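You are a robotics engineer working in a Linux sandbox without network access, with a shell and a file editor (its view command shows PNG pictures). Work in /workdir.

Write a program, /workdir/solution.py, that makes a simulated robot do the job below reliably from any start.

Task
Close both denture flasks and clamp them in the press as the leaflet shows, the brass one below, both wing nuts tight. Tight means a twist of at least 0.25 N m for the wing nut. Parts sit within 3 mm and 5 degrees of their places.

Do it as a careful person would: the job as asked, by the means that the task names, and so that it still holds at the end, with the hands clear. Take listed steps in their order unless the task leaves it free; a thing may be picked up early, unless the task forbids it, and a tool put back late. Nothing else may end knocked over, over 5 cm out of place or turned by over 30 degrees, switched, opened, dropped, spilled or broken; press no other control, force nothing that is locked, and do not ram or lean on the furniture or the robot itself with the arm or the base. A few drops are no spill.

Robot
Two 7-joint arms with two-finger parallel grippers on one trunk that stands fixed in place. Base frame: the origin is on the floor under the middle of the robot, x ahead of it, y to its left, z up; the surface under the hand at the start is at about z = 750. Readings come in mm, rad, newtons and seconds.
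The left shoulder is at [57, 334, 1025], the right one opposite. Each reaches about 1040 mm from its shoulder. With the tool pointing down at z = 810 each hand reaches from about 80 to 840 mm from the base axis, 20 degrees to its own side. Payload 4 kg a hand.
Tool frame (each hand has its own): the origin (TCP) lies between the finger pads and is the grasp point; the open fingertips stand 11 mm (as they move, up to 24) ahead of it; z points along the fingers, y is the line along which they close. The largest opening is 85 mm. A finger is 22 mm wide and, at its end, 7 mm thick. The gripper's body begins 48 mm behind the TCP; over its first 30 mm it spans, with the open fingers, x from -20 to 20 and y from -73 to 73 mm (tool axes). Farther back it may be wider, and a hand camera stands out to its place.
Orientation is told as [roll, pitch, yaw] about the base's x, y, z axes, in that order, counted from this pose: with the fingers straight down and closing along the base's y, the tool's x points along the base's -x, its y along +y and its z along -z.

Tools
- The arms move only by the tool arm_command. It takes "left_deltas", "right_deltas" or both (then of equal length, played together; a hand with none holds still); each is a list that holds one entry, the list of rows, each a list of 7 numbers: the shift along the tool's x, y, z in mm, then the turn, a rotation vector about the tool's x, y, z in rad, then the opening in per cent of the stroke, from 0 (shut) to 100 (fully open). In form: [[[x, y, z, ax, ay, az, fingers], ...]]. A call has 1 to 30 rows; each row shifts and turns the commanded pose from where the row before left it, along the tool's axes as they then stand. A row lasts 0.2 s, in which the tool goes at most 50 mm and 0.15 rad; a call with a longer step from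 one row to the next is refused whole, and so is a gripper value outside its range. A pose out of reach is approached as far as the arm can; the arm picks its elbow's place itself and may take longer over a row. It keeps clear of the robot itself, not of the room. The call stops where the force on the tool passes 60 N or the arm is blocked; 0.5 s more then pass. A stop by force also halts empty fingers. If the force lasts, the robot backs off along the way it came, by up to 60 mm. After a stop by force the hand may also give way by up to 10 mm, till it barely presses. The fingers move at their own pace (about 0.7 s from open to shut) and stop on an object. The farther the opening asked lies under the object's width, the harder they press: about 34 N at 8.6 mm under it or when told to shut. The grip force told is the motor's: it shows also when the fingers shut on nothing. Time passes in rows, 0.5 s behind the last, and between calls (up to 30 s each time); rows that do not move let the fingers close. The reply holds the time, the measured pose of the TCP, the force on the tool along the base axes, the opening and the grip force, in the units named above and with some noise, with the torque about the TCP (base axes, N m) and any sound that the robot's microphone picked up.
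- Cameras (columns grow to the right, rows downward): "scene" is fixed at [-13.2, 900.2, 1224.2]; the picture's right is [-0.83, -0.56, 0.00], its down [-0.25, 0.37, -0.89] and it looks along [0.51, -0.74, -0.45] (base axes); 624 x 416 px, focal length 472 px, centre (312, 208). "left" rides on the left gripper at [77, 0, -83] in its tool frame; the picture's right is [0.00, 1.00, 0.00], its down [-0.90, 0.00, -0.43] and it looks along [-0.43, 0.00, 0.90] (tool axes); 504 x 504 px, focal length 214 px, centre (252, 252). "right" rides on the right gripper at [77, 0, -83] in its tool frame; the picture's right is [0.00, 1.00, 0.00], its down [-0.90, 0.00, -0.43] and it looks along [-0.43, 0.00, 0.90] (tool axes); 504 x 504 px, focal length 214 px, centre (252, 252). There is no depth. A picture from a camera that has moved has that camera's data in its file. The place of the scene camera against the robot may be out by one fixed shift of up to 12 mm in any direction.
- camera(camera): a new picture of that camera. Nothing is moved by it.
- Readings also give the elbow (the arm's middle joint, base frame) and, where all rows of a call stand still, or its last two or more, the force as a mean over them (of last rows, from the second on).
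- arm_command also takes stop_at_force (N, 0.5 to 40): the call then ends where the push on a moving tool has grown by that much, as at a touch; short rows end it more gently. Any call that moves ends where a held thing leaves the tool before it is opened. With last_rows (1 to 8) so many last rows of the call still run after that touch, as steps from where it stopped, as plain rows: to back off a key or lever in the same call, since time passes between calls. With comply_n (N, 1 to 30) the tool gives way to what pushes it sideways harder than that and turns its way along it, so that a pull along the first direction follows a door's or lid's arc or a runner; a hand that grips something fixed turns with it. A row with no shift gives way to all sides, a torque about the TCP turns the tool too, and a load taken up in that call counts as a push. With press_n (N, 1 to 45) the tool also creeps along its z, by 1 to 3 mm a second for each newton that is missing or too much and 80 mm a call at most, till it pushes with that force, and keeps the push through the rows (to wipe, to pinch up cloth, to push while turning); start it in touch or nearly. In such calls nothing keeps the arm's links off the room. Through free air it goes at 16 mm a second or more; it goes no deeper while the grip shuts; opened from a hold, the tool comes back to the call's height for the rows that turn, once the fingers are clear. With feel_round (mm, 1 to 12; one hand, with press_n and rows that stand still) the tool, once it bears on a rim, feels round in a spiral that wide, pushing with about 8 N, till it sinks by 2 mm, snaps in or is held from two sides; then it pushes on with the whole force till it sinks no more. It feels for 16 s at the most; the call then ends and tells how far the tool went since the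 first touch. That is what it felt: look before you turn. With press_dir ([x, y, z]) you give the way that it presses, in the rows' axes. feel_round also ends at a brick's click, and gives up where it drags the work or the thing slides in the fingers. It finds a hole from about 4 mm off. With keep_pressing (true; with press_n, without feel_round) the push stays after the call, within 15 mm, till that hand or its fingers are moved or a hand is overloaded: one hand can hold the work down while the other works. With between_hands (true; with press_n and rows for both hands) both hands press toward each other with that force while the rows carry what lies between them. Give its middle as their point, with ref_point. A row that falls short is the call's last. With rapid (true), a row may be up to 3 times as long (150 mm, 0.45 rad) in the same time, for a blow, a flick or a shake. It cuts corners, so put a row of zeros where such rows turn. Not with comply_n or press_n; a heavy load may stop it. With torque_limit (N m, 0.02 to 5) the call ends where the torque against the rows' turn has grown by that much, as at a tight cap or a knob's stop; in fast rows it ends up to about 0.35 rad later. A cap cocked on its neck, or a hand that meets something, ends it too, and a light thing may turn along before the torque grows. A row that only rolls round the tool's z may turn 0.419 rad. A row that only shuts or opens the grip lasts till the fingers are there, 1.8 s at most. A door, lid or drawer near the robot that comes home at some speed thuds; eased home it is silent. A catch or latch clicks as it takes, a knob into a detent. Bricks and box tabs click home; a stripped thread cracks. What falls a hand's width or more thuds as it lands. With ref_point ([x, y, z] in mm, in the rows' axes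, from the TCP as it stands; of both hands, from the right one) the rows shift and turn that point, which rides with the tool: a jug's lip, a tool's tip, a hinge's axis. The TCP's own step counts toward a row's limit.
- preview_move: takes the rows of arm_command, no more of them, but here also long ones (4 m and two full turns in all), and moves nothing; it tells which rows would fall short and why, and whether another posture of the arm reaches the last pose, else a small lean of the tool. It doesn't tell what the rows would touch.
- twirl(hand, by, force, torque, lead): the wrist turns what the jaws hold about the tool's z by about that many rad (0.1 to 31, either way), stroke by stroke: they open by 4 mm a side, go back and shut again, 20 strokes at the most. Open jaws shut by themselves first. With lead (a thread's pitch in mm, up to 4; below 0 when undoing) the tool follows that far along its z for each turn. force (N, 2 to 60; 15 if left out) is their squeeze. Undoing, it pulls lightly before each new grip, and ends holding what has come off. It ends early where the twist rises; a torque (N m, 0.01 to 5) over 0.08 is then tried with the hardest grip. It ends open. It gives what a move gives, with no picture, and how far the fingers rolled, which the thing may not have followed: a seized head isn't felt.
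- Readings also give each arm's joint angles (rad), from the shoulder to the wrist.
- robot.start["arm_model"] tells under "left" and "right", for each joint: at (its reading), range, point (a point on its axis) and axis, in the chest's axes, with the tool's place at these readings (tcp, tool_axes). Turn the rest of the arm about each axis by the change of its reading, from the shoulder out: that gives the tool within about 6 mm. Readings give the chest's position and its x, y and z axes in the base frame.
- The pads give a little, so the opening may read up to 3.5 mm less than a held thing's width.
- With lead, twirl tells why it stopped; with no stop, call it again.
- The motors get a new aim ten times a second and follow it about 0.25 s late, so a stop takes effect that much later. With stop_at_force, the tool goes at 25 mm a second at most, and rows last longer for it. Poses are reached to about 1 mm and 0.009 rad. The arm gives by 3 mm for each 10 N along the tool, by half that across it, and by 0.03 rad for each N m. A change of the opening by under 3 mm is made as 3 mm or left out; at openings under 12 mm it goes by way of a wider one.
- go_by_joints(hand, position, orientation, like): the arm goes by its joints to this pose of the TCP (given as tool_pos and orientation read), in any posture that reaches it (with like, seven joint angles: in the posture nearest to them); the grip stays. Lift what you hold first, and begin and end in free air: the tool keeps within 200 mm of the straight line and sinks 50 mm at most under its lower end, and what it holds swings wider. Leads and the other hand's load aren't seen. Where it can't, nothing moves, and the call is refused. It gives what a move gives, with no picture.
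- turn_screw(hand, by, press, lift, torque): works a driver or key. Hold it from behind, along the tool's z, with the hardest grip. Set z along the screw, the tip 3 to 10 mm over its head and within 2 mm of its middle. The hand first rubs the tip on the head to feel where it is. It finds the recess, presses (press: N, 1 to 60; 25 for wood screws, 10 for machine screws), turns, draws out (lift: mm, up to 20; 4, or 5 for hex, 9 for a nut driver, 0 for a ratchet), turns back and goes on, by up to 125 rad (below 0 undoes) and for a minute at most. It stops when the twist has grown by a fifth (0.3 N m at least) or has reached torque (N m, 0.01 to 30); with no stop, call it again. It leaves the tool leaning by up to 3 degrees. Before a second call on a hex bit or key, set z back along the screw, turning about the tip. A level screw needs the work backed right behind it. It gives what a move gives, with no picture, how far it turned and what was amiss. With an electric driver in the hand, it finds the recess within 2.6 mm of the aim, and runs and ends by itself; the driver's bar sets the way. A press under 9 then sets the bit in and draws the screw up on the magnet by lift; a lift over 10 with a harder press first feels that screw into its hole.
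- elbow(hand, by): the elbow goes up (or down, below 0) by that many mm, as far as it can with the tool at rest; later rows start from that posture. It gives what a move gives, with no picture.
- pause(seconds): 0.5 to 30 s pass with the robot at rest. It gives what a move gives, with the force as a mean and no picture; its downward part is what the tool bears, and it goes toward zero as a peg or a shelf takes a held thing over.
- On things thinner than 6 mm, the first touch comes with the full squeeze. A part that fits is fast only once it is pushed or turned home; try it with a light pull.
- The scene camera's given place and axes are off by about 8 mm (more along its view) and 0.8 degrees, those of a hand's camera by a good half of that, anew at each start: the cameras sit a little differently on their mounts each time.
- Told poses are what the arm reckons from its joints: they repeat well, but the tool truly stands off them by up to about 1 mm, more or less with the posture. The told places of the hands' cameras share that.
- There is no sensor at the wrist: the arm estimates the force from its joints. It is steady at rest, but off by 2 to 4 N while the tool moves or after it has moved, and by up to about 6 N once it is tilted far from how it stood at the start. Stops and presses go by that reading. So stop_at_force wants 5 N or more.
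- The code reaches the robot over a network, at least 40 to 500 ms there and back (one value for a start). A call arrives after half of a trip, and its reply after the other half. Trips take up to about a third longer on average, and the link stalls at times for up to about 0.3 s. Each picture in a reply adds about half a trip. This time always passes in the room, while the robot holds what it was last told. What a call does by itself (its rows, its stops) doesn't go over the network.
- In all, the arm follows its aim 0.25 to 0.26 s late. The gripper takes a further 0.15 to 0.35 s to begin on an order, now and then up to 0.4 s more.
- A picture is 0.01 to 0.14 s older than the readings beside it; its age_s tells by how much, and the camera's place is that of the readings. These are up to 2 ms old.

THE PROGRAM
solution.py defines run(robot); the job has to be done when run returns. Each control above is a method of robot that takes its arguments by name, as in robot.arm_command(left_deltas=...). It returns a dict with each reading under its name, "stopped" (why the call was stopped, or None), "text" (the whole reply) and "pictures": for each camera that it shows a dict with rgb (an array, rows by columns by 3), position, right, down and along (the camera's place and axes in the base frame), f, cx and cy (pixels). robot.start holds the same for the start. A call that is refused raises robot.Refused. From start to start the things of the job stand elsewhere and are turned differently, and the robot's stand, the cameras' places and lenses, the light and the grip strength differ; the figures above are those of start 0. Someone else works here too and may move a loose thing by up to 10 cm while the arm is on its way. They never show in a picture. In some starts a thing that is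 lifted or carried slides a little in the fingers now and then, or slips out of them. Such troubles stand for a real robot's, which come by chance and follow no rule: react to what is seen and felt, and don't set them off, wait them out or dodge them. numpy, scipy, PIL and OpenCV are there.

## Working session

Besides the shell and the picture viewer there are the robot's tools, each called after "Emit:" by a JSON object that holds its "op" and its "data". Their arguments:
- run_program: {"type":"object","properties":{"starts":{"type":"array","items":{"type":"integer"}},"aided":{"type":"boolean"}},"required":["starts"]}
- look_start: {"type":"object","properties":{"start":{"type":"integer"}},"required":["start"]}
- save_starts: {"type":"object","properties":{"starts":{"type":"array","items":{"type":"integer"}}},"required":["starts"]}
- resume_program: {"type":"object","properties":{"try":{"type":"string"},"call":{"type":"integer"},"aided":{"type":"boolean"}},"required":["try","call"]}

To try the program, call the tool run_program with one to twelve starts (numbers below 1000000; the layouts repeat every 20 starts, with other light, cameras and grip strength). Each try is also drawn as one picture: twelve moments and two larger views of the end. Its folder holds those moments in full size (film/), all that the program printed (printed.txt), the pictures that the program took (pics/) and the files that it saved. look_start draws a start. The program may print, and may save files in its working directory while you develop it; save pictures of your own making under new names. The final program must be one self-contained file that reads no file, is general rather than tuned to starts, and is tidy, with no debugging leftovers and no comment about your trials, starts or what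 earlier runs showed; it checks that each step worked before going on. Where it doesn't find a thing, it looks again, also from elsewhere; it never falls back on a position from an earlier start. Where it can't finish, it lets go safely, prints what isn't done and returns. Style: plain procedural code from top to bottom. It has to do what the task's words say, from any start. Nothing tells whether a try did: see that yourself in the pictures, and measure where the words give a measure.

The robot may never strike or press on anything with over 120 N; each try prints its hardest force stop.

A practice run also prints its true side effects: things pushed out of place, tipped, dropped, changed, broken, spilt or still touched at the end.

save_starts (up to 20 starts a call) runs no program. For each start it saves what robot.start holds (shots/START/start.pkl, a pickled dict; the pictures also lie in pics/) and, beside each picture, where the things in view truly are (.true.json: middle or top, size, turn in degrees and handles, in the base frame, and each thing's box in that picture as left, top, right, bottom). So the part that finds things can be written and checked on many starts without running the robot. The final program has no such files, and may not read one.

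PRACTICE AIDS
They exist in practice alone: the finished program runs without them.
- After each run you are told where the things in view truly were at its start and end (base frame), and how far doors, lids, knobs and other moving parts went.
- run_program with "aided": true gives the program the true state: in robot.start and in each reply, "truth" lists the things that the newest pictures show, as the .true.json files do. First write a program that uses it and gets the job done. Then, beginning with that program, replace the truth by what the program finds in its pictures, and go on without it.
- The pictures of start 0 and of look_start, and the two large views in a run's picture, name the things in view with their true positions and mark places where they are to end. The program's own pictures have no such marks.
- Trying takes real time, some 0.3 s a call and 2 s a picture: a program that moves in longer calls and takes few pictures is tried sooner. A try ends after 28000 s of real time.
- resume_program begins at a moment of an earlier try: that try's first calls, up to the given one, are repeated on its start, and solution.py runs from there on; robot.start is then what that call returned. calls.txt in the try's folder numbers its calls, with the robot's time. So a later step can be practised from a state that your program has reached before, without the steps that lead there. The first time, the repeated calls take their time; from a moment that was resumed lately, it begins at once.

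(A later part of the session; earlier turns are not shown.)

```bash
cd /workdir; wc -l src/*.py; ls runs | tail -20
```

```text
  237 src/1_geometry.py
  347 src/2_vision.py
  242 src/3_motion.py
  157 src/4_looking.py
  129 src/5_planning.py
  211 src/6_handling.py
   77 src/7_job.py
 1400 total
022_start0
023_start2
023_start4
023_start7
024_start6
024_start7
025_start20
025_start21
025_start22
025_start23
025_start24
025_start25
025_start26
025_start27
025_start28
025_start29
026_start20
026_start21
026_start26
026_start7
```

```bash
cd /workdir; cat src/1_geometry.py src/2_vision.py
```

```text
"""Close both denture flasks and clamp them in the press.

The leaflet's order: brass bottom, ring and lid, alloy bottom, ring and lid, the bar, two springs,
two wing nuts. Things are found by fitting their outlines to the hand cameras' pictures.
Lengths are in mm, angles in rad. A frame is a 4 x 4 matrix in the base frame.
"""
import functools
import math

import cv2
import numpy as np
from numpy.linalg import inv, norm
from scipy.linalg import block_diag
from scipy.spatial.transform import Rotation

PI = math.pi
TABLE = 750.0
POSTS, POST_HEIGHT, BASE_HEIGHT = (-66.0, 66.0), 186.0, 16.0
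HEIGHT = {"bottom": 24.0, "ring": 28.0, "lid": 10.0, "bar": 12.0, "spring": 22.0, "nut": 26.0}
FLASK, SMALL = ("bottom", "ring", "lid"), ("spring", "nut")


# ---------------------------------------------------------------- frames

def shift(x=0.0, y=0.0, z=0.0):
    frame = np.eye(4)
    frame[:3, 3] = x, y, z
    return frame


def turn(x=0.0, y=0.0, z=0.0):
    frame = np.eye(4)
    frame[:3, :3] = cv2.Rodrigues(np.array([x, y, z], float))[0]
    return frame


def about(point, motion):
    """The motion, made about this point instead of the origin."""
    return shift(*point) @ motion @ shift(*-np.asarray(point, float))


def apply(frame, points):
    return np.asarray(points, float) @ frame[:3, :3].T + frame[:3, 3]


def rotation_vector(frame):
    return Rotation.from_matrix(frame[:3, :3]).as_rotvec()


def yaw_of(frame):
    return math.atan2(frame[1, 0], frame[0, 0])


def tilt_of(frame):
    return math.acos(np.clip(frame[2, 2], -1, 1))


def wrap(angle, period=2 * PI):
    return (angle + period / 2) % period - period / 2


def unit(angle):
    return np.stack([np.cos(angle), np.sin(angle)], -1)


# ---------------------------------------------------------------- shapes
# A shape is a set of convex prisms. It has their faces (to tell what is hidden or would be
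# touched), points along their edges (to match with pictures) and its upright cylinders.

FACES = 26
SIDEWAYS = turn(x=PI / 2)
EDGEWAYS = SIDEWAYS @ turn(y=PI / 2)


def prism(corners, low, high, frame=np.eye(4), sharp=True, edges=True):
    return dict(corners=np.array(corners, float), low=low, high=high, frame=frame,
                sharp=sharp, edges=edges, solid=True)


def block(x0, x1, y0, y1, low, high):
    return prism([(x0, y0), (x1, y0), (x1, y1), (x0, y1)], low, high)


def plate(half_x, half_y, radius, high):
    corners = [np.sign(unit(quarter + PI / 4)) * (half_x - radius, half_y - radius) + radius * unit(quarter + a)
               for quarter in np.arange(4) * PI / 2 for a in np.linspace(0, PI / 2, 6)]
    return prism(corners, 0, high, sharp=False)


def cylinder(radius, low, high, x=0.0, y=0.0):
    part = prism((x, y) + radius * unit(np.arange(24) * PI / 12), low, high, sharp=False)
    return dict(part, circle=(x, y, radius))


def rim(radius, z, x=0.0, y=0.0):
    """A circle that shows as an edge but bounds no prism: the mouth of a bore."""
    return dict(cylinder(radius, z, z, x, y), solid=False)


def along_line(start, end, spacing):
    count = max(1, round(norm(end - start) / spacing))
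    points = start + np.outer((np.arange(count) + 0.5) / count, end - start)
    return points, np.tile((end - start) / norm(end - start), (count, 1))


def prism_faces(part):
    corners = part["corners"]
    sides = np.roll(corners, -1, 0) - corners
    out = np.c_[sides[:, 1], -sides[:, 0]] / norm(sides, axis=1)[:, None]
    out *= np.sign(((corners - corners.mean(0)) * out).sum(1))[:, None]
    faces = np.r_[np.c_[out, np.zeros(len(out)), -(out * corners).sum(1)],
                  [[0, 0, -1, part["low"]], [0, 0, 1, -part["high"]]]]
    return (faces @ inv(part["frame"]))[np.arange(FACES) % len(faces)]


def prism_edges(part, spacing):
    """Points on the prism's edges, the edges' directions, and points just outside its sides."""
    if "circle" in part:
        x, y, radius = part["circle"]
        angles = np.linspace(0, 2 * PI, max(12, round(2 * PI * radius / spacing)), endpoint=False)
        flat, heading = (x, y) + radius * unit(angles), unit(angles + PI / 2)
    else:
        lines = [along_line(a, b, spacing) for a, b in zip(part["corners"], np.roll(part["corners"], -1, 0))]
        flat, heading = (np.concatenate(column) for column in zip(*lines))
    levels = sorted({part["low"], part["high"]})
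    points = [np.c_[flat, np.full(len(flat), z)] for z in levels]
    headings = [np.c_[heading, np.zeros(len(flat))] for _ in levels]
    for corner in part["corners"] if part["sharp"] else []:
        point, direction = along_line(np.r_[corner, part["low"]], np.r_[corner, part["high"]], spacing)
        points.append(point)
        headings.append(direction)
    points, headings = np.concatenate(points), np.concatenate(headings)
    away = points - np.r_[part["corners"].mean(0), 0]
    away[:, 2] = 0
    away -= headings * (away * headings).sum(1)[:, None]
    outside = points + 0.8 * away / norm(away, axis=1)[:, None]
    outside[:, 2] = np.clip(outside[:, 2], part["low"] + 0.3, part["high"] - 0.3)
    return apply(part["frame"], points), headings @ part["frame"][:3, :3].T, apply(part["frame"], outside)


def distance_to(faces, points):
    """How far each point lies outside the prisms; below 0 inside."""
    return (faces[..., :3] @ points.T + faces[..., 3:]).max(1).min(0)


def make_shape(parts, spacing, probes=((0, 0, 0),)):
    faces = np.array([prism_faces(part) for part in parts if part["solid"]])
    points, headings = [], []
    for part in parts:
        if part["edges"]:
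            point, heading, outside = prism_edges(part, spacing)
            free = (distance_to(faces, outside) > 0) | (part["low"] == part["high"])
            points.append(point[free])
            headings.append(heading[free])
    points = np.concatenate(points)
    middle = (points.min(0) + points.max(0)) / 2
    rounds = [(*part["circle"], part["low"], part["high"])
              for part in parts if "circle" in part and part["high"] - part["low"] > 12]
    return dict(faces=faces, points=points, headings=np.concatenate(headings), rounds=rounds, spacing=spacing,
                middle=middle, radius=norm(points - middle, axis=1).max(), probes=np.array(probes, float))


def pins(foot):
    return [dict(cylinder(2.5, foot, foot + 6, 0, y), edges=False) for y in (-53, 53)]


def flask_shape(kind):
    high = HEIGHT[kind]
    parts = [block(-9, 9, side * 42, side * 62, 0, high) for side in (-1, 1)] + pins(high)
    if kind == "ring":
        parts += [dict(cylinder(44, 0, high), solid=False), rim(40, high), rim(40, 0)]
        parts += [prism([44 * unit(a), 44 * unit(a + PI / 8), 40.5 * unit(a + PI / 8), 40.5 * unit(a)], 0, high,
                        edges=False) for a in np.arange(16) * PI / 8]
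    else:
        parts.append(cylinder(43.5, 0, high))
    if kind == "bottom":
        parts.append(rim(38.7, high))
        parts.append(prism([(-27, 23), (-22, -10), (-10, -25), (10, -25), (22, -10), (27, 23)], high, 39, edges=False))
    probes = [(x, y, high) for x in (-5, 5) for y in (-58, -47, 47, 58)]
    probes += [(*(41.5 * unit(a)), high) for a in np.arange(16) * PI / 8]
    return make_shape(parts, 2.5, probes)


def hand_tip(gap):
    """How far the fingertips stand ahead of the TCP at this opening."""
    return math.sqrt(57.15 ** 2 - (gap / 2 - 5.7) ** 2) - 32.73


@functools.lru_cache(None)
def hand_shape(gap):
    inner, tip = gap / 2, hand_tip(gap)
    knuckle_y, knuckle_z = np.interp(gap, (20, 85), (66, 73)), np.interp(gap, (20, 85), (-68, -88))
    parts = [block(-20, 20, -40, 40, -100, -48), cylinder(39, -140, -80), cylinder(45, -330, -140),
             block(-56, -30, -16, 16, -124, -80), block(36, 82, -46, 46, -182, -138),
             prism([(36, -128), (36, -116), (68, -102), (72, -114)], -10, 10, SIDEWAYS),
             prism([(64, -91), (88, -80), (99, -103), (75, -115)], -16, 16, SIDEWAYS)]
    for side in (-1, 1):
        linkage = [(inner, tip - 39), (inner + 13, tip - 39), (inner + 33, tip - 46), (knuckle_y, knuckle_z),
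                   (knuckle_y - 5, knuckle_z - 9), (7, -85), (7, -72)]
        parts += [block(-11, 11, side * inner, side * (inner + 7), tip - 38, tip),
                  block(-8, 8, side * inner, side * (inner + 13), tip - 44, tip - 6),
                  prism(np.array(linkage) * (side, 1), -19, 19, EDGEWAYS)]
    return make_shape(parts, 5)


@functools.lru_cache(None)
def hand_cloud(gap):
    """Points all over the hand's surface."""
    shape = hand_shape(gap)
    across = np.mgrid[-60:101:6, -78:79:6].reshape(2, -1).T
    layers = [np.c_[across, np.full(len(across), z)] for z in np.arange(-330, 25, 6.0)]
    return np.concatenate([shape["points"]] + [layer[abs(distance_to(shape["faces"], layer) + 3) < 3] for layer in layers])


WING = np.array([(8, 3), (10.5, 3.3), (23.5, 10.5), (24.2, 22), (22, 25), (16, 25.4), (8, 14.5)])
GUM = np.array([(x, y, 28) for x in range(-12, 13, 3) for y in np.arange(-30, -11, 1.5)])    # round the front teeth
PAGE = shift(y=3, z=4) @ turn(x=1.11)
SHAPES = {
    "bottom": flask_shape("bottom"),
    "ring": flask_shape("ring"),
    "lid": flask_shape("lid"),
    "bar": make_shape([block(-80, 80, -20, 20, 0, 12)] + [rim(6.2, 12, x) for x in POSTS], 2.5,
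                      [(x, y, 12) for x in np.linspace(-75, 75, 7) for y in (-14, 14)]),
    "spring": make_shape([cylinder(10.2, 0, 22), rim(5.8, 22), rim(5.8, 0)], 1.5,
                         [(*(7 * unit(a)), z) for a in np.arange(4) * PI / 2 for z in (6, 16)]),
    "nut": make_shape([cylinder(10.5, 0, 14), rim(5, 14), rim(5, 0)]
                      + [prism(WING * (side, 1), -2.5, 2.5, SIDEWAYS, sharp=False) for side in (-1, 1)], 1.5,
                      [(x, 0, 18) for x in (-20, -15, 15, 20)] + [(0, y, 14) for y in (-8, 8)]),
    "press": make_shape([dict(plate(82, 64, 23, BASE_HEIGHT), low=2)] + pins(BASE_HEIGHT)
                        + [dict(cylinder(4.75, BASE_HEIGHT, POST_HEIGHT - 0.7, x), edges=False) for x in POSTS]
                        + [rim(4.15, POST_HEIGHT, x) for x in POSTS], 3,
                        [(x, y, BASE_HEIGHT) for x in (-72, -55, 55, 72) for y in (-50, -25, 25, 50)]),
    "board": make_shape([plate(140, 160, 14, 8)], 8),
    "peg": make_shape([cylinder(4.5, 8, 20)], 3),
    "ridge": make_shape([block(-25, 25, -4, 4, 8, 16)], 3),
    "leaflet": make_shape([prism([(-210, 0), (210, 0), (210, 292), (-210, 292)], -1, 0, PAGE, sharp=False)], 8),
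}


# ---------------------------------------------------------------- pictures

MOUNT = {"left": np.eye(4), "right": np.eye(4)}    # each camera's true frame within its given frame
TABLE_TINT = {"left": 0, "right": 0}                # the table's colour in each camera
CAMERA_PRISM = 6                                    # the camera's own housing in hand_shape


def make_view(hand, picture, tool, gap):
    """A picture with its camera, its tint (red, yellow, brightness), gradients and edges by direction."""
    given = np.eye(4)
    given[:3] = np.array([picture[key] for key in ("right", "down", "along", "position")], float).T
    rgb = np.asarray(picture["rgb"], np.float32)
    red, green, blue = cv2.split(np.log(cv2.GaussianBlur(rgb, (0, 0), 0.8) + 6))
    smooth = cv2.GaussianBlur(np.sqrt(rgb + 4), (0, 0), 0.7)
    gx, gy = cv2.Sobel(smooth, -1, 1, 0, scale=1 / 8), cv2.Sobel(smooth, -1, 0, 1, scale=1 / 8)
    energy = (gx ** 2 + gy ** 2).sum(2)
    noise = 2.5 * math.sqrt(np.median(energy[:len(energy) // 2])) + 0.04
    edges = []
    for nx, ny in unit(np.arange(8) * PI / 8).tolist():
        across = ((gx * nx + gy * ny) ** 2).sum(2)
        clarity = (4 * across - 3 * energy).clip(0) / (across + 2 * noise ** 2)
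        edges.append((255 * cv2.GaussianBlur(clarity, (0, 0), 1.3)).astype(np.uint8))
    return dict(hand=hand, given=given, tool=tool, gap=gap, f=picture["f"], size=np.array(rgb.shape[1::-1]),
                centre=np.array([picture["cx"], picture["cy"]]) - 0.5, gx=gx, gy=gy, noise=noise,
                tint=np.dstack([red - green, green - blue, green]), edges=np.array(edges),
                fingers=np.delete(hand_shape(gap)["faces"], CAMERA_PRISM, 0) @ inv(tool))


def camera_of(view):
    return view["given"] @ MOUNT[view["hand"]]


def project(view, points):
    """These points' pixels and depths."""
    local = apply(inv(camera_of(view)), points)
    depth = np.maximum(local[..., 2:], 1)
    return view["centre"] + view["f"] * local[..., :2] / depth, depth


def edge_normals(view, pixels, headings):
    """The normals in the picture of edges that run along these directions."""
    direction = headings @ camera_of(view)[:3, :3]
    run = direction[:, :2] - (pixels - view["centre"]) / view["f"] * direction[:, 2:]
    return run[:, ::-1] * (1, -1) / (norm(run, axis=1, keepdims=True) + 1e-6)


def in_picture(view, pixels):
    return (pixels > 4).all(-1) & (pixels < view["size"] - 5).all(-1)


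def sample(image, pixels):
    """The image at these pixels (a table of them), 0 outside it."""
    return cv2.remap(image, pixels.astype(np.float32), None, cv2.INTER_LINEAR)


def hidden(faces, points, eye, margin):
    """Which points lie behind these prisms, grown by the margin, as seen from the eye."""
    start = faces[..., :3] @ points.T + faces[..., 3:] - margin
    change = faces[..., :3] @ (eye - points).T
    crossing = -start / np.where(np.abs(change) < 1e-9, 1e-9, change)
    enter = np.where(change <= -1e-9, crossing, 0).max(1).clip(0)
    leave = np.where(change > -1e-9, crossing, 1).min(1).clip(None, 1)
    return (enter < leave).any(0)


def visible_edges(view, shape, frame, others):
    """The shape's edge points and directions (in its own frame) that this view shows."""
    eye = camera_of(view)[:3, 3]
    own_eye = apply(inv(frame), eye)
    points, headings = [shape["points"]], [shape["headings"]]
    for x, y, radius, low, high in shape["rounds"]:
        dx, dy = own_eye[:2] - (x, y)
        if math.hypot(dx, dy) > 1.5 * radius:
            for side in (-1, 1):
                spot = (x, y) + radius * unit(math.atan2(dy, dx) + side * math.acos(radius / math.hypot(dx, dy)))
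                point, heading = along_line(np.r_[spot, low], np.r_[spot, high], shape["spacing"])
                points.append(point)
                headings.append(heading)
    points, headings = np.concatenate(points), np.concatenate(headings)
    world = apply(frame, points)
    pixels, depth = project(view, world)
    keep = in_picture(view, pixels) & (depth[:, 0] > 25)
    points, headings, world = points[keep], headings[keep], world[keep]
    keep = ~hidden(shape["faces"], points, own_eye, -0.6) & ~hidden(view["fingers"], world, eye, 0.8)
    middle = apply(frame, shape["middle"])
    for other in others:
        solid = SHAPES[other["kind"]]
        centre = apply(other["frame"], solid["middle"])
        nearest = np.clip((centre - middle) @ (eye - middle) / norm(eye - middle) ** 2, 0, 1)
        if norm(middle + nearest * (eye - middle) - centre) < solid["radius"] + shape["radius"]:
            keep &= ~hidden(solid["faces"] @ inv(other["frame"]), world, eye, -0.4)
    return points[keep], headings[keep]


def edge_offsets(view, pixels, normals, width):
    """For each point: how far along its normal the picture has an edge, and how clearly (0 to 1)."""
    steps = np.arange(-math.ceil(2 * width + 2), math.ceil(2 * width + 2) + 0.1, 0.5)
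    line = pixels[:, None] + steps[:, None] * normals[:, None]
    gx, gy = sample(view["gx"], line), sample(view["gy"], line)
    nx, ny = normals[:, 0, None, None], normals[:, 1, None, None]
    across, sideways = ((gx * nx + gy * ny) ** 2).sum(2), ((gx * ny - gy * nx) ** 2).sum(2)
    size = np.sqrt(across)
    before, here, after = size[:, :-2], size[:, 1:-1], size[:, 2:]
    place = steps[1:-1] + 0.25 * (after - before) / np.maximum(2 * here - before - after, 1e-6)
    clarity = (across - 3 * sideways).clip(0)[:, 1:-1] / (across[:, 1:-1] + view["noise"] ** 2)
    clarity *= (here >= before) & (here > after)
    nearness = np.exp(-0.5 * (place.clip(-99, 99) / width) ** 2)
    weight = clarity * nearness * np.sqrt(here)
    return (weight * place).sum(1) / (weight.sum(1) + 1e-9), (clarity * nearness).max(1)


def freedom(*spreads, axes=np.eye(4)):
    """How far a fit may move a frame, along and then about these axes, as a stiffness."""
    rotation = np.kron(np.eye(2), axes[:3, :3])
    return rotation @ np.diag(1 / np.square(spreads)) @ rotation.T


LOOSE, LEVEL = freedom(20, 20, 5, 0.2, 0.2, 0.3), freedom(20, 20, 0.02, 1e-4, 1e-4, 0.3)


def fit(kind, frame, views, others, prior, widths=(6, 4, 2, 1.2), calibrate=False):
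    """Move the frame till the shape's edges lie on those in the views; with calibrate, the camera too.

    Returns the frame and a score: the share of its visible edges that the views bear out.
    """
    shape, count = SHAPES[kind], 12 if calibrate else 6
    stiffness = block_diag(prior, freedom(5, 5, 5, 0.01, 0.01, 0.01))[:count, :count]
    moved = np.zeros(count)
    for stage, width in enumerate(widths):
        if stage % 2 == 0:
            edges = [visible_edges(view, shape, frame, others) for view in views]
        for _ in range(4):
            matrix, vector, clear = stiffness.copy(), -stiffness @ moved, [np.zeros(0)]
            middle = apply(frame, shape["middle"])
            for view, (points, headings) in zip(views, edges):
                if len(points) == 0:
                    continue
                camera, world = camera_of(view), apply(frame, points)
                pixels, depth = project(view, world)
                normals = edge_normals(view, pixels, headings @ frame[:3, :3].T)
                offsets, clarity = edge_offsets(view, pixels, normals, width)
                slope = np.c_[view["f"] * normals, -(normals * (pixels - view["centre"])).sum(1)] / depth
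                rows = np.c_[slope @ camera[:3, :3].T, np.cross(world - middle, slope @ camera[:3, :3].T),
                             -slope, -np.cross(apply(inv(camera), world), slope)][:, :count]
                weighted = rows.T * clarity / width ** 2
                matrix += weighted @ rows
                vector += weighted @ offsets
                clear.append(clarity)
            step = np.linalg.solve(matrix, vector)
            moved += step
            frame = shift(*step[:3]) @ about(middle, turn(*step[3:6])) @ frame
            if calibrate:
                MOUNT[views[0]["hand"]] = MOUNT[views[0]["hand"]] @ shift(*step[6:9]) @ turn(*step[9:])
    clear = np.concatenate(clear)
    return frame, clear.sum() / (len(clear) + 10)


def scan(kind, frames, offsets, views, others):
    """For each frame, the offset at which the shape's edges meet the most edges: scores and frames."""
    results = []
    for frame in frames:
        total, count = np.zeros(len(offsets)), np.full(len(offsets), 10.0)
        for view in views:
            points, headings = visible_edges(view, SHAPES[kind], frame, others)
            world, headings = apply(frame, points[::2]), headings[::2] @ frame[:3, :3].T
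            normals = edge_normals(view, project(view, world)[0], headings)
            direction = np.round(np.arctan2(normals[:, 1], normals[:, 0]) * 8 / PI).astype(int) % 8
            pixels = project(view, world + offsets[:, None])[0]
            inside = in_picture(view, pixels)
            column, row = np.moveaxis(np.round(pixels * inside[..., None]).astype(int), -1, 0)
            total += (view["edges"][direction, row, column] * inside).sum(1)
            count += inside.sum(1)
        best = np.argmax(total / count)
        results.append((total[best] / count[best], shift(*offsets[best]) @ frame))
    return sorted(results, key=lambda result: -result[0])


def match(kind, frames, offsets, views, others, prior, tries=4):
    """Scan, then fit the most promising frames. Returns the best as fit does."""
    widths = (3, 2, 1.5, 1.2) if kind in SMALL else (6, 4, 2, 1.2)
    fits = [fit(kind, frame, views, others, prior, widths)
            for _, frame in scan(kind, frames, offsets, views, others)[:tries]]
    return max(fits, key=lambda result: result[1])


def offset_grid(reach, step, heights=(0,)):
    line = np.arange(-reach, reach + 0.1, step)
    return np.array([(x, y, z) for x in line for y in line for z in heights], float)


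def nearest_views(views, point, count):
    """The views that show this point best: near, and clear of the picture's border and the fingers."""
    def badness(view):
        (column, row), depth = project(view, np.asarray(point, float))
        margin = min(column, view["size"][0] - column, row, 0.62 * view["size"][1] - row) * depth[0] / view["f"]
        return norm(camera_of(view)[:3, 3] - point) + 4 * max(0, 70 - margin)
    ranked = sorted(views, key=badness)[:count]
    return [view for view in ranked if badness(view) < badness(ranked[0]) + 250]


def has_colour(tint, colour):
    red, yellow = tint[..., 0], tint[..., 1]
    return {"brass": yellow > 0.17, "pink": (red > 0.2) & (yellow < 0.08), "blue": red + yellow < -0.45,
            "grey": (red + yellow > -0.45) & (yellow < 0.1) & (red < 0.1), "table": abs(red + yellow) < 0.07}[colour]


def colour_share(views, points, colour):
    tints = np.concatenate([sample(view["tint"], project(view, points[None])[0])[0] - TABLE_TINT[view["hand"]]
                            for view in views])
    return has_colour(tints, colour).mean()


# ---------------------------------------------------------------- finding things

CELL = 2.0
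GRID = np.dstack(np.meshgrid(np.arange(100, 1000, CELL), np.arange(-760, 760, CELL), indexing="ij"))


def from_above(view, height, others=()):
    """The view's tint laid out on the grid at this height, and how much each cell of it counts."""
    free = np.ones(view["size"][::-1], np.float32)
    clouds = [apply(thing["frame"], SHAPES[thing["kind"]]["points"]) for thing in others if thing["kind"] != "board"]
    for cloud in clouds + [apply(view["tool"], hand_shape(view["gap"])["points"])]:
        pixels, depth = project(view, cloud)
        if (depth > 20).any():
            cv2.fillConvexPoly(free, cv2.convexHull(pixels[depth[:, 0] > 20].astype(np.int32)), 0)
    free = cv2.erode(free, np.ones((9, 9)), borderValue=0)
    points, eye = np.dstack([GRID, np.full(GRID.shape[:2], height)]), camera_of(view)[:3, 3]
    pixels, depth = project(view, points)
    weight = sample(free, pixels) * (depth[..., 0] > 30) * ((eye[2] - height) / norm(points - eye, axis=2)) ** 12
    pixels = pixels.clip(0, view["size"] - 1)
    return sample(view["tint"], pixels) - TABLE_TINT[view["hand"]], weight


def learn_table_tint(hand, views):
    """The table is the commonest of the warm colours."""
    middle = (abs(GRID[..., 0] - 530) < 180) & (abs(GRID[..., 1] - 80) < 520)
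    TABLE_TINT[hand] = 0
    tints = np.concatenate([tint[middle & (weight > 0.05)]
                            for tint, weight in (from_above(view, TABLE) for view in views)])
    ranked = tints[np.argsort(tints[:, 0] + tints[:, 1])]
    TABLE_TINT[hand] = np.median(ranked[int(0.72 * len(ranked)):int(0.9 * len(ranked))], 0)


def table_extent(views):
    """The lowest and highest x and y at which the views show the table."""
    total, weights = 0, 1e-4
    for view in views:
        tint, weight = from_above(view, TABLE)
        total, weights = total + weight * has_colour(tint, "table"), weights + weight
    cells = GRID[cv2.morphologyEx(np.uint8(total / weights > 0.5), cv2.MORPH_OPEN, np.ones((15, 15))) > 0]
    return np.percentile(cells, (0.2, 99.8), 0)


def evidence(kind, tint, seen):
    """How much each cell looks like the middle of such a thing."""
    if kind in ("press", "bar", "spring"):
        size = {"press": 45, "bar": 22, "spring": 7}[kind] / CELL
        mask = np.float32(has_colour(tint, "brass" if kind == "spring" else "blue") & seen)
        return cv2.GaussianBlur(mask, (0, 0), size) - cv2.GaussianBlur(mask, (0, 0), 2.5 * size)
    gx, gy = (cv2.Sobel(tint * np.float32([2, 2, 1]), -1, dx, 1 - dx, scale=1 / 8) for dx in (0, 1))
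    xx, xy, yy = (gx * gx).sum(2) * seen, (gx * gy).sum(2) * seen, (gy * gy).sum(2) * seen
    scale = xx + yy + (0.08 if kind == "nut" else 0.04) ** 2
    straight, slanted, energy = (xx - yy) / scale, 2 * xy / scale, (xx + yy) / scale
    if kind == "nut":
        straight, slanted, energy = (cv2.GaussianBlur(a, (0, 0), 10 / CELL) for a in (straight, slanted, energy))
        return energy - np.hypot(straight, slanted)
    x, y = np.mgrid[-54:55:CELL, -54:55:CELL]
    band, angle = np.exp(-0.5 * ((np.hypot(x, y) - 43) / 3) ** 2), 2 * np.arctan2(y, x)
    return sum(cv2.filter2D(a, -1, band * wave(angle) / band.sum()) for a, wave in ((straight, np.cos), (slanted, np.sin)))


def likely_spots(kind, views, others, region, count):
    """The places within the region, best first, where the views show something like this kind."""
    total, weights = 0, 0.002
    for view in views:
        tint, weight = from_above(view, TABLE + (25 if kind in FLASK else 15), others)
        total, weights = total + weight * evidence(kind, tint, (weight > 0) & region), weights + weight
    likeness, spots = total / weights * region, []
    least = max(0.12, 0.45 * likeness.max())
    for _ in range(count):
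        best = np.unravel_index(np.argmax(likeness), likeness.shape)
        if likeness[best] > least:
            spots.append(GRID[best])
        likeness[norm(GRID - GRID[best], axis=2) < (30 if kind in SMALL else 60)] = 0
    return spots


def resting_frames(kind):
    """The ways such a thing can lie on the table, about the origin."""
    if kind in ("press", "board", "leaflet"):
        return [turn(z=a - PI / 2) for a in (np.arange(-0.9, 0.91, 0.15) if kind == "press" else np.arange(-0.4, 0.41, 0.05))]
    yaws = [turn(z=a) for a in np.arange(24) * PI / 12]
    if kind == "spring":
        frames = [np.eye(4)] + [yaw @ SIDEWAYS for yaw in yaws[:12]]
    elif kind == "nut":
        frames = yaws[:12] + [yaw @ turn(x=tip) for yaw in yaws for tip in (PI / 2, 2.16)]
    else:
        frames = [turn(z=a) for a in np.arange(18) * PI / 18]
    shape = SHAPES[kind]
    return [shift(*-apply(frame, shape["middle"])[:2], -apply(frame, shape["points"])[:, 2].min()) @ frame
            for frame in frames]


def locate(kind, spot, views, others):
    """The best frame for such a thing near this spot, and its score."""
    views = nearest_views(views, (*spot, TABLE + 15), 4 if kind in ("press", "board", "leaflet") else 3)
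    frames = [shift(*spot, TABLE) @ frame for frame in resting_frames(kind)]
    if kind in ("press", "board", "leaflet"):
        offsets = offset_grid(28, 4) if kind == "press" else offset_grid(114, 6)
        return match(kind, frames, offsets, views, others, LEVEL)
    if kind in SMALL:
        return match(kind, frames, offset_grid(14, 2, (0, 8)), views, others, freedom(6, 6, 0.1, 0.1, 0.1, 0.2), 8)
    offsets = offset_grid(32 if kind == "bar" else 12, 4 if kind == "bar" else 3, (0, 6, 12))
    frame, score = match(kind, frames, offsets, views, others, LOOSE)
    if kind == "bottom":
        frame = max(frame, frame @ turn(z=PI), key=lambda way: colour_share(views, apply(way, GUM), "pink"))
    return frame, score


def colour_of(kind, frame, views):
    """The colour of such a thing at this frame; None if the views show no colour that it can have."""
    views = nearest_views(views, frame[:3, 3], 2)
    if kind in FLASK and (colour_share(views, apply(frame, GUM), "pink") > 0.12) != (kind == "bottom"):
        return None
    probes = apply(frame, SHAPES[kind]["probes"])
    if kind in FLASK and colour_share(views, probes, "brass") > 0.25:
        return "brass"
    colour = {"press": "blue", "bar": "blue", "spring": "brass"}.get(kind, "grey")
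    return colour if colour_share(views, probes, colour) > 0.5 else None


def recognise(kinds, spots, views, others):
    """What lies at these spots, if it is of one of these kinds: sightings, the surest first."""
    sightings = []
    for spot in spots:
        fits = [(kind, *locate(kind, spot, views, others)) for kind in kinds]
        fits = [dict(kind=kind, colour=colour_of(kind, frame, views), frame=frame, score=score)
                for kind, frame, score in fits]
        sightings += sorted((seen for seen in fits if seen["colour"]), key=lambda seen: -seen["score"])[:1]
    return sorted(sightings, key=lambda seen: -seen["score"])


def detect(kinds, views, others, region):
    return recognise(kinds, likely_spots(kinds[0], views, others, region, 8 if kinds == FLASK else 5), views, others)
```

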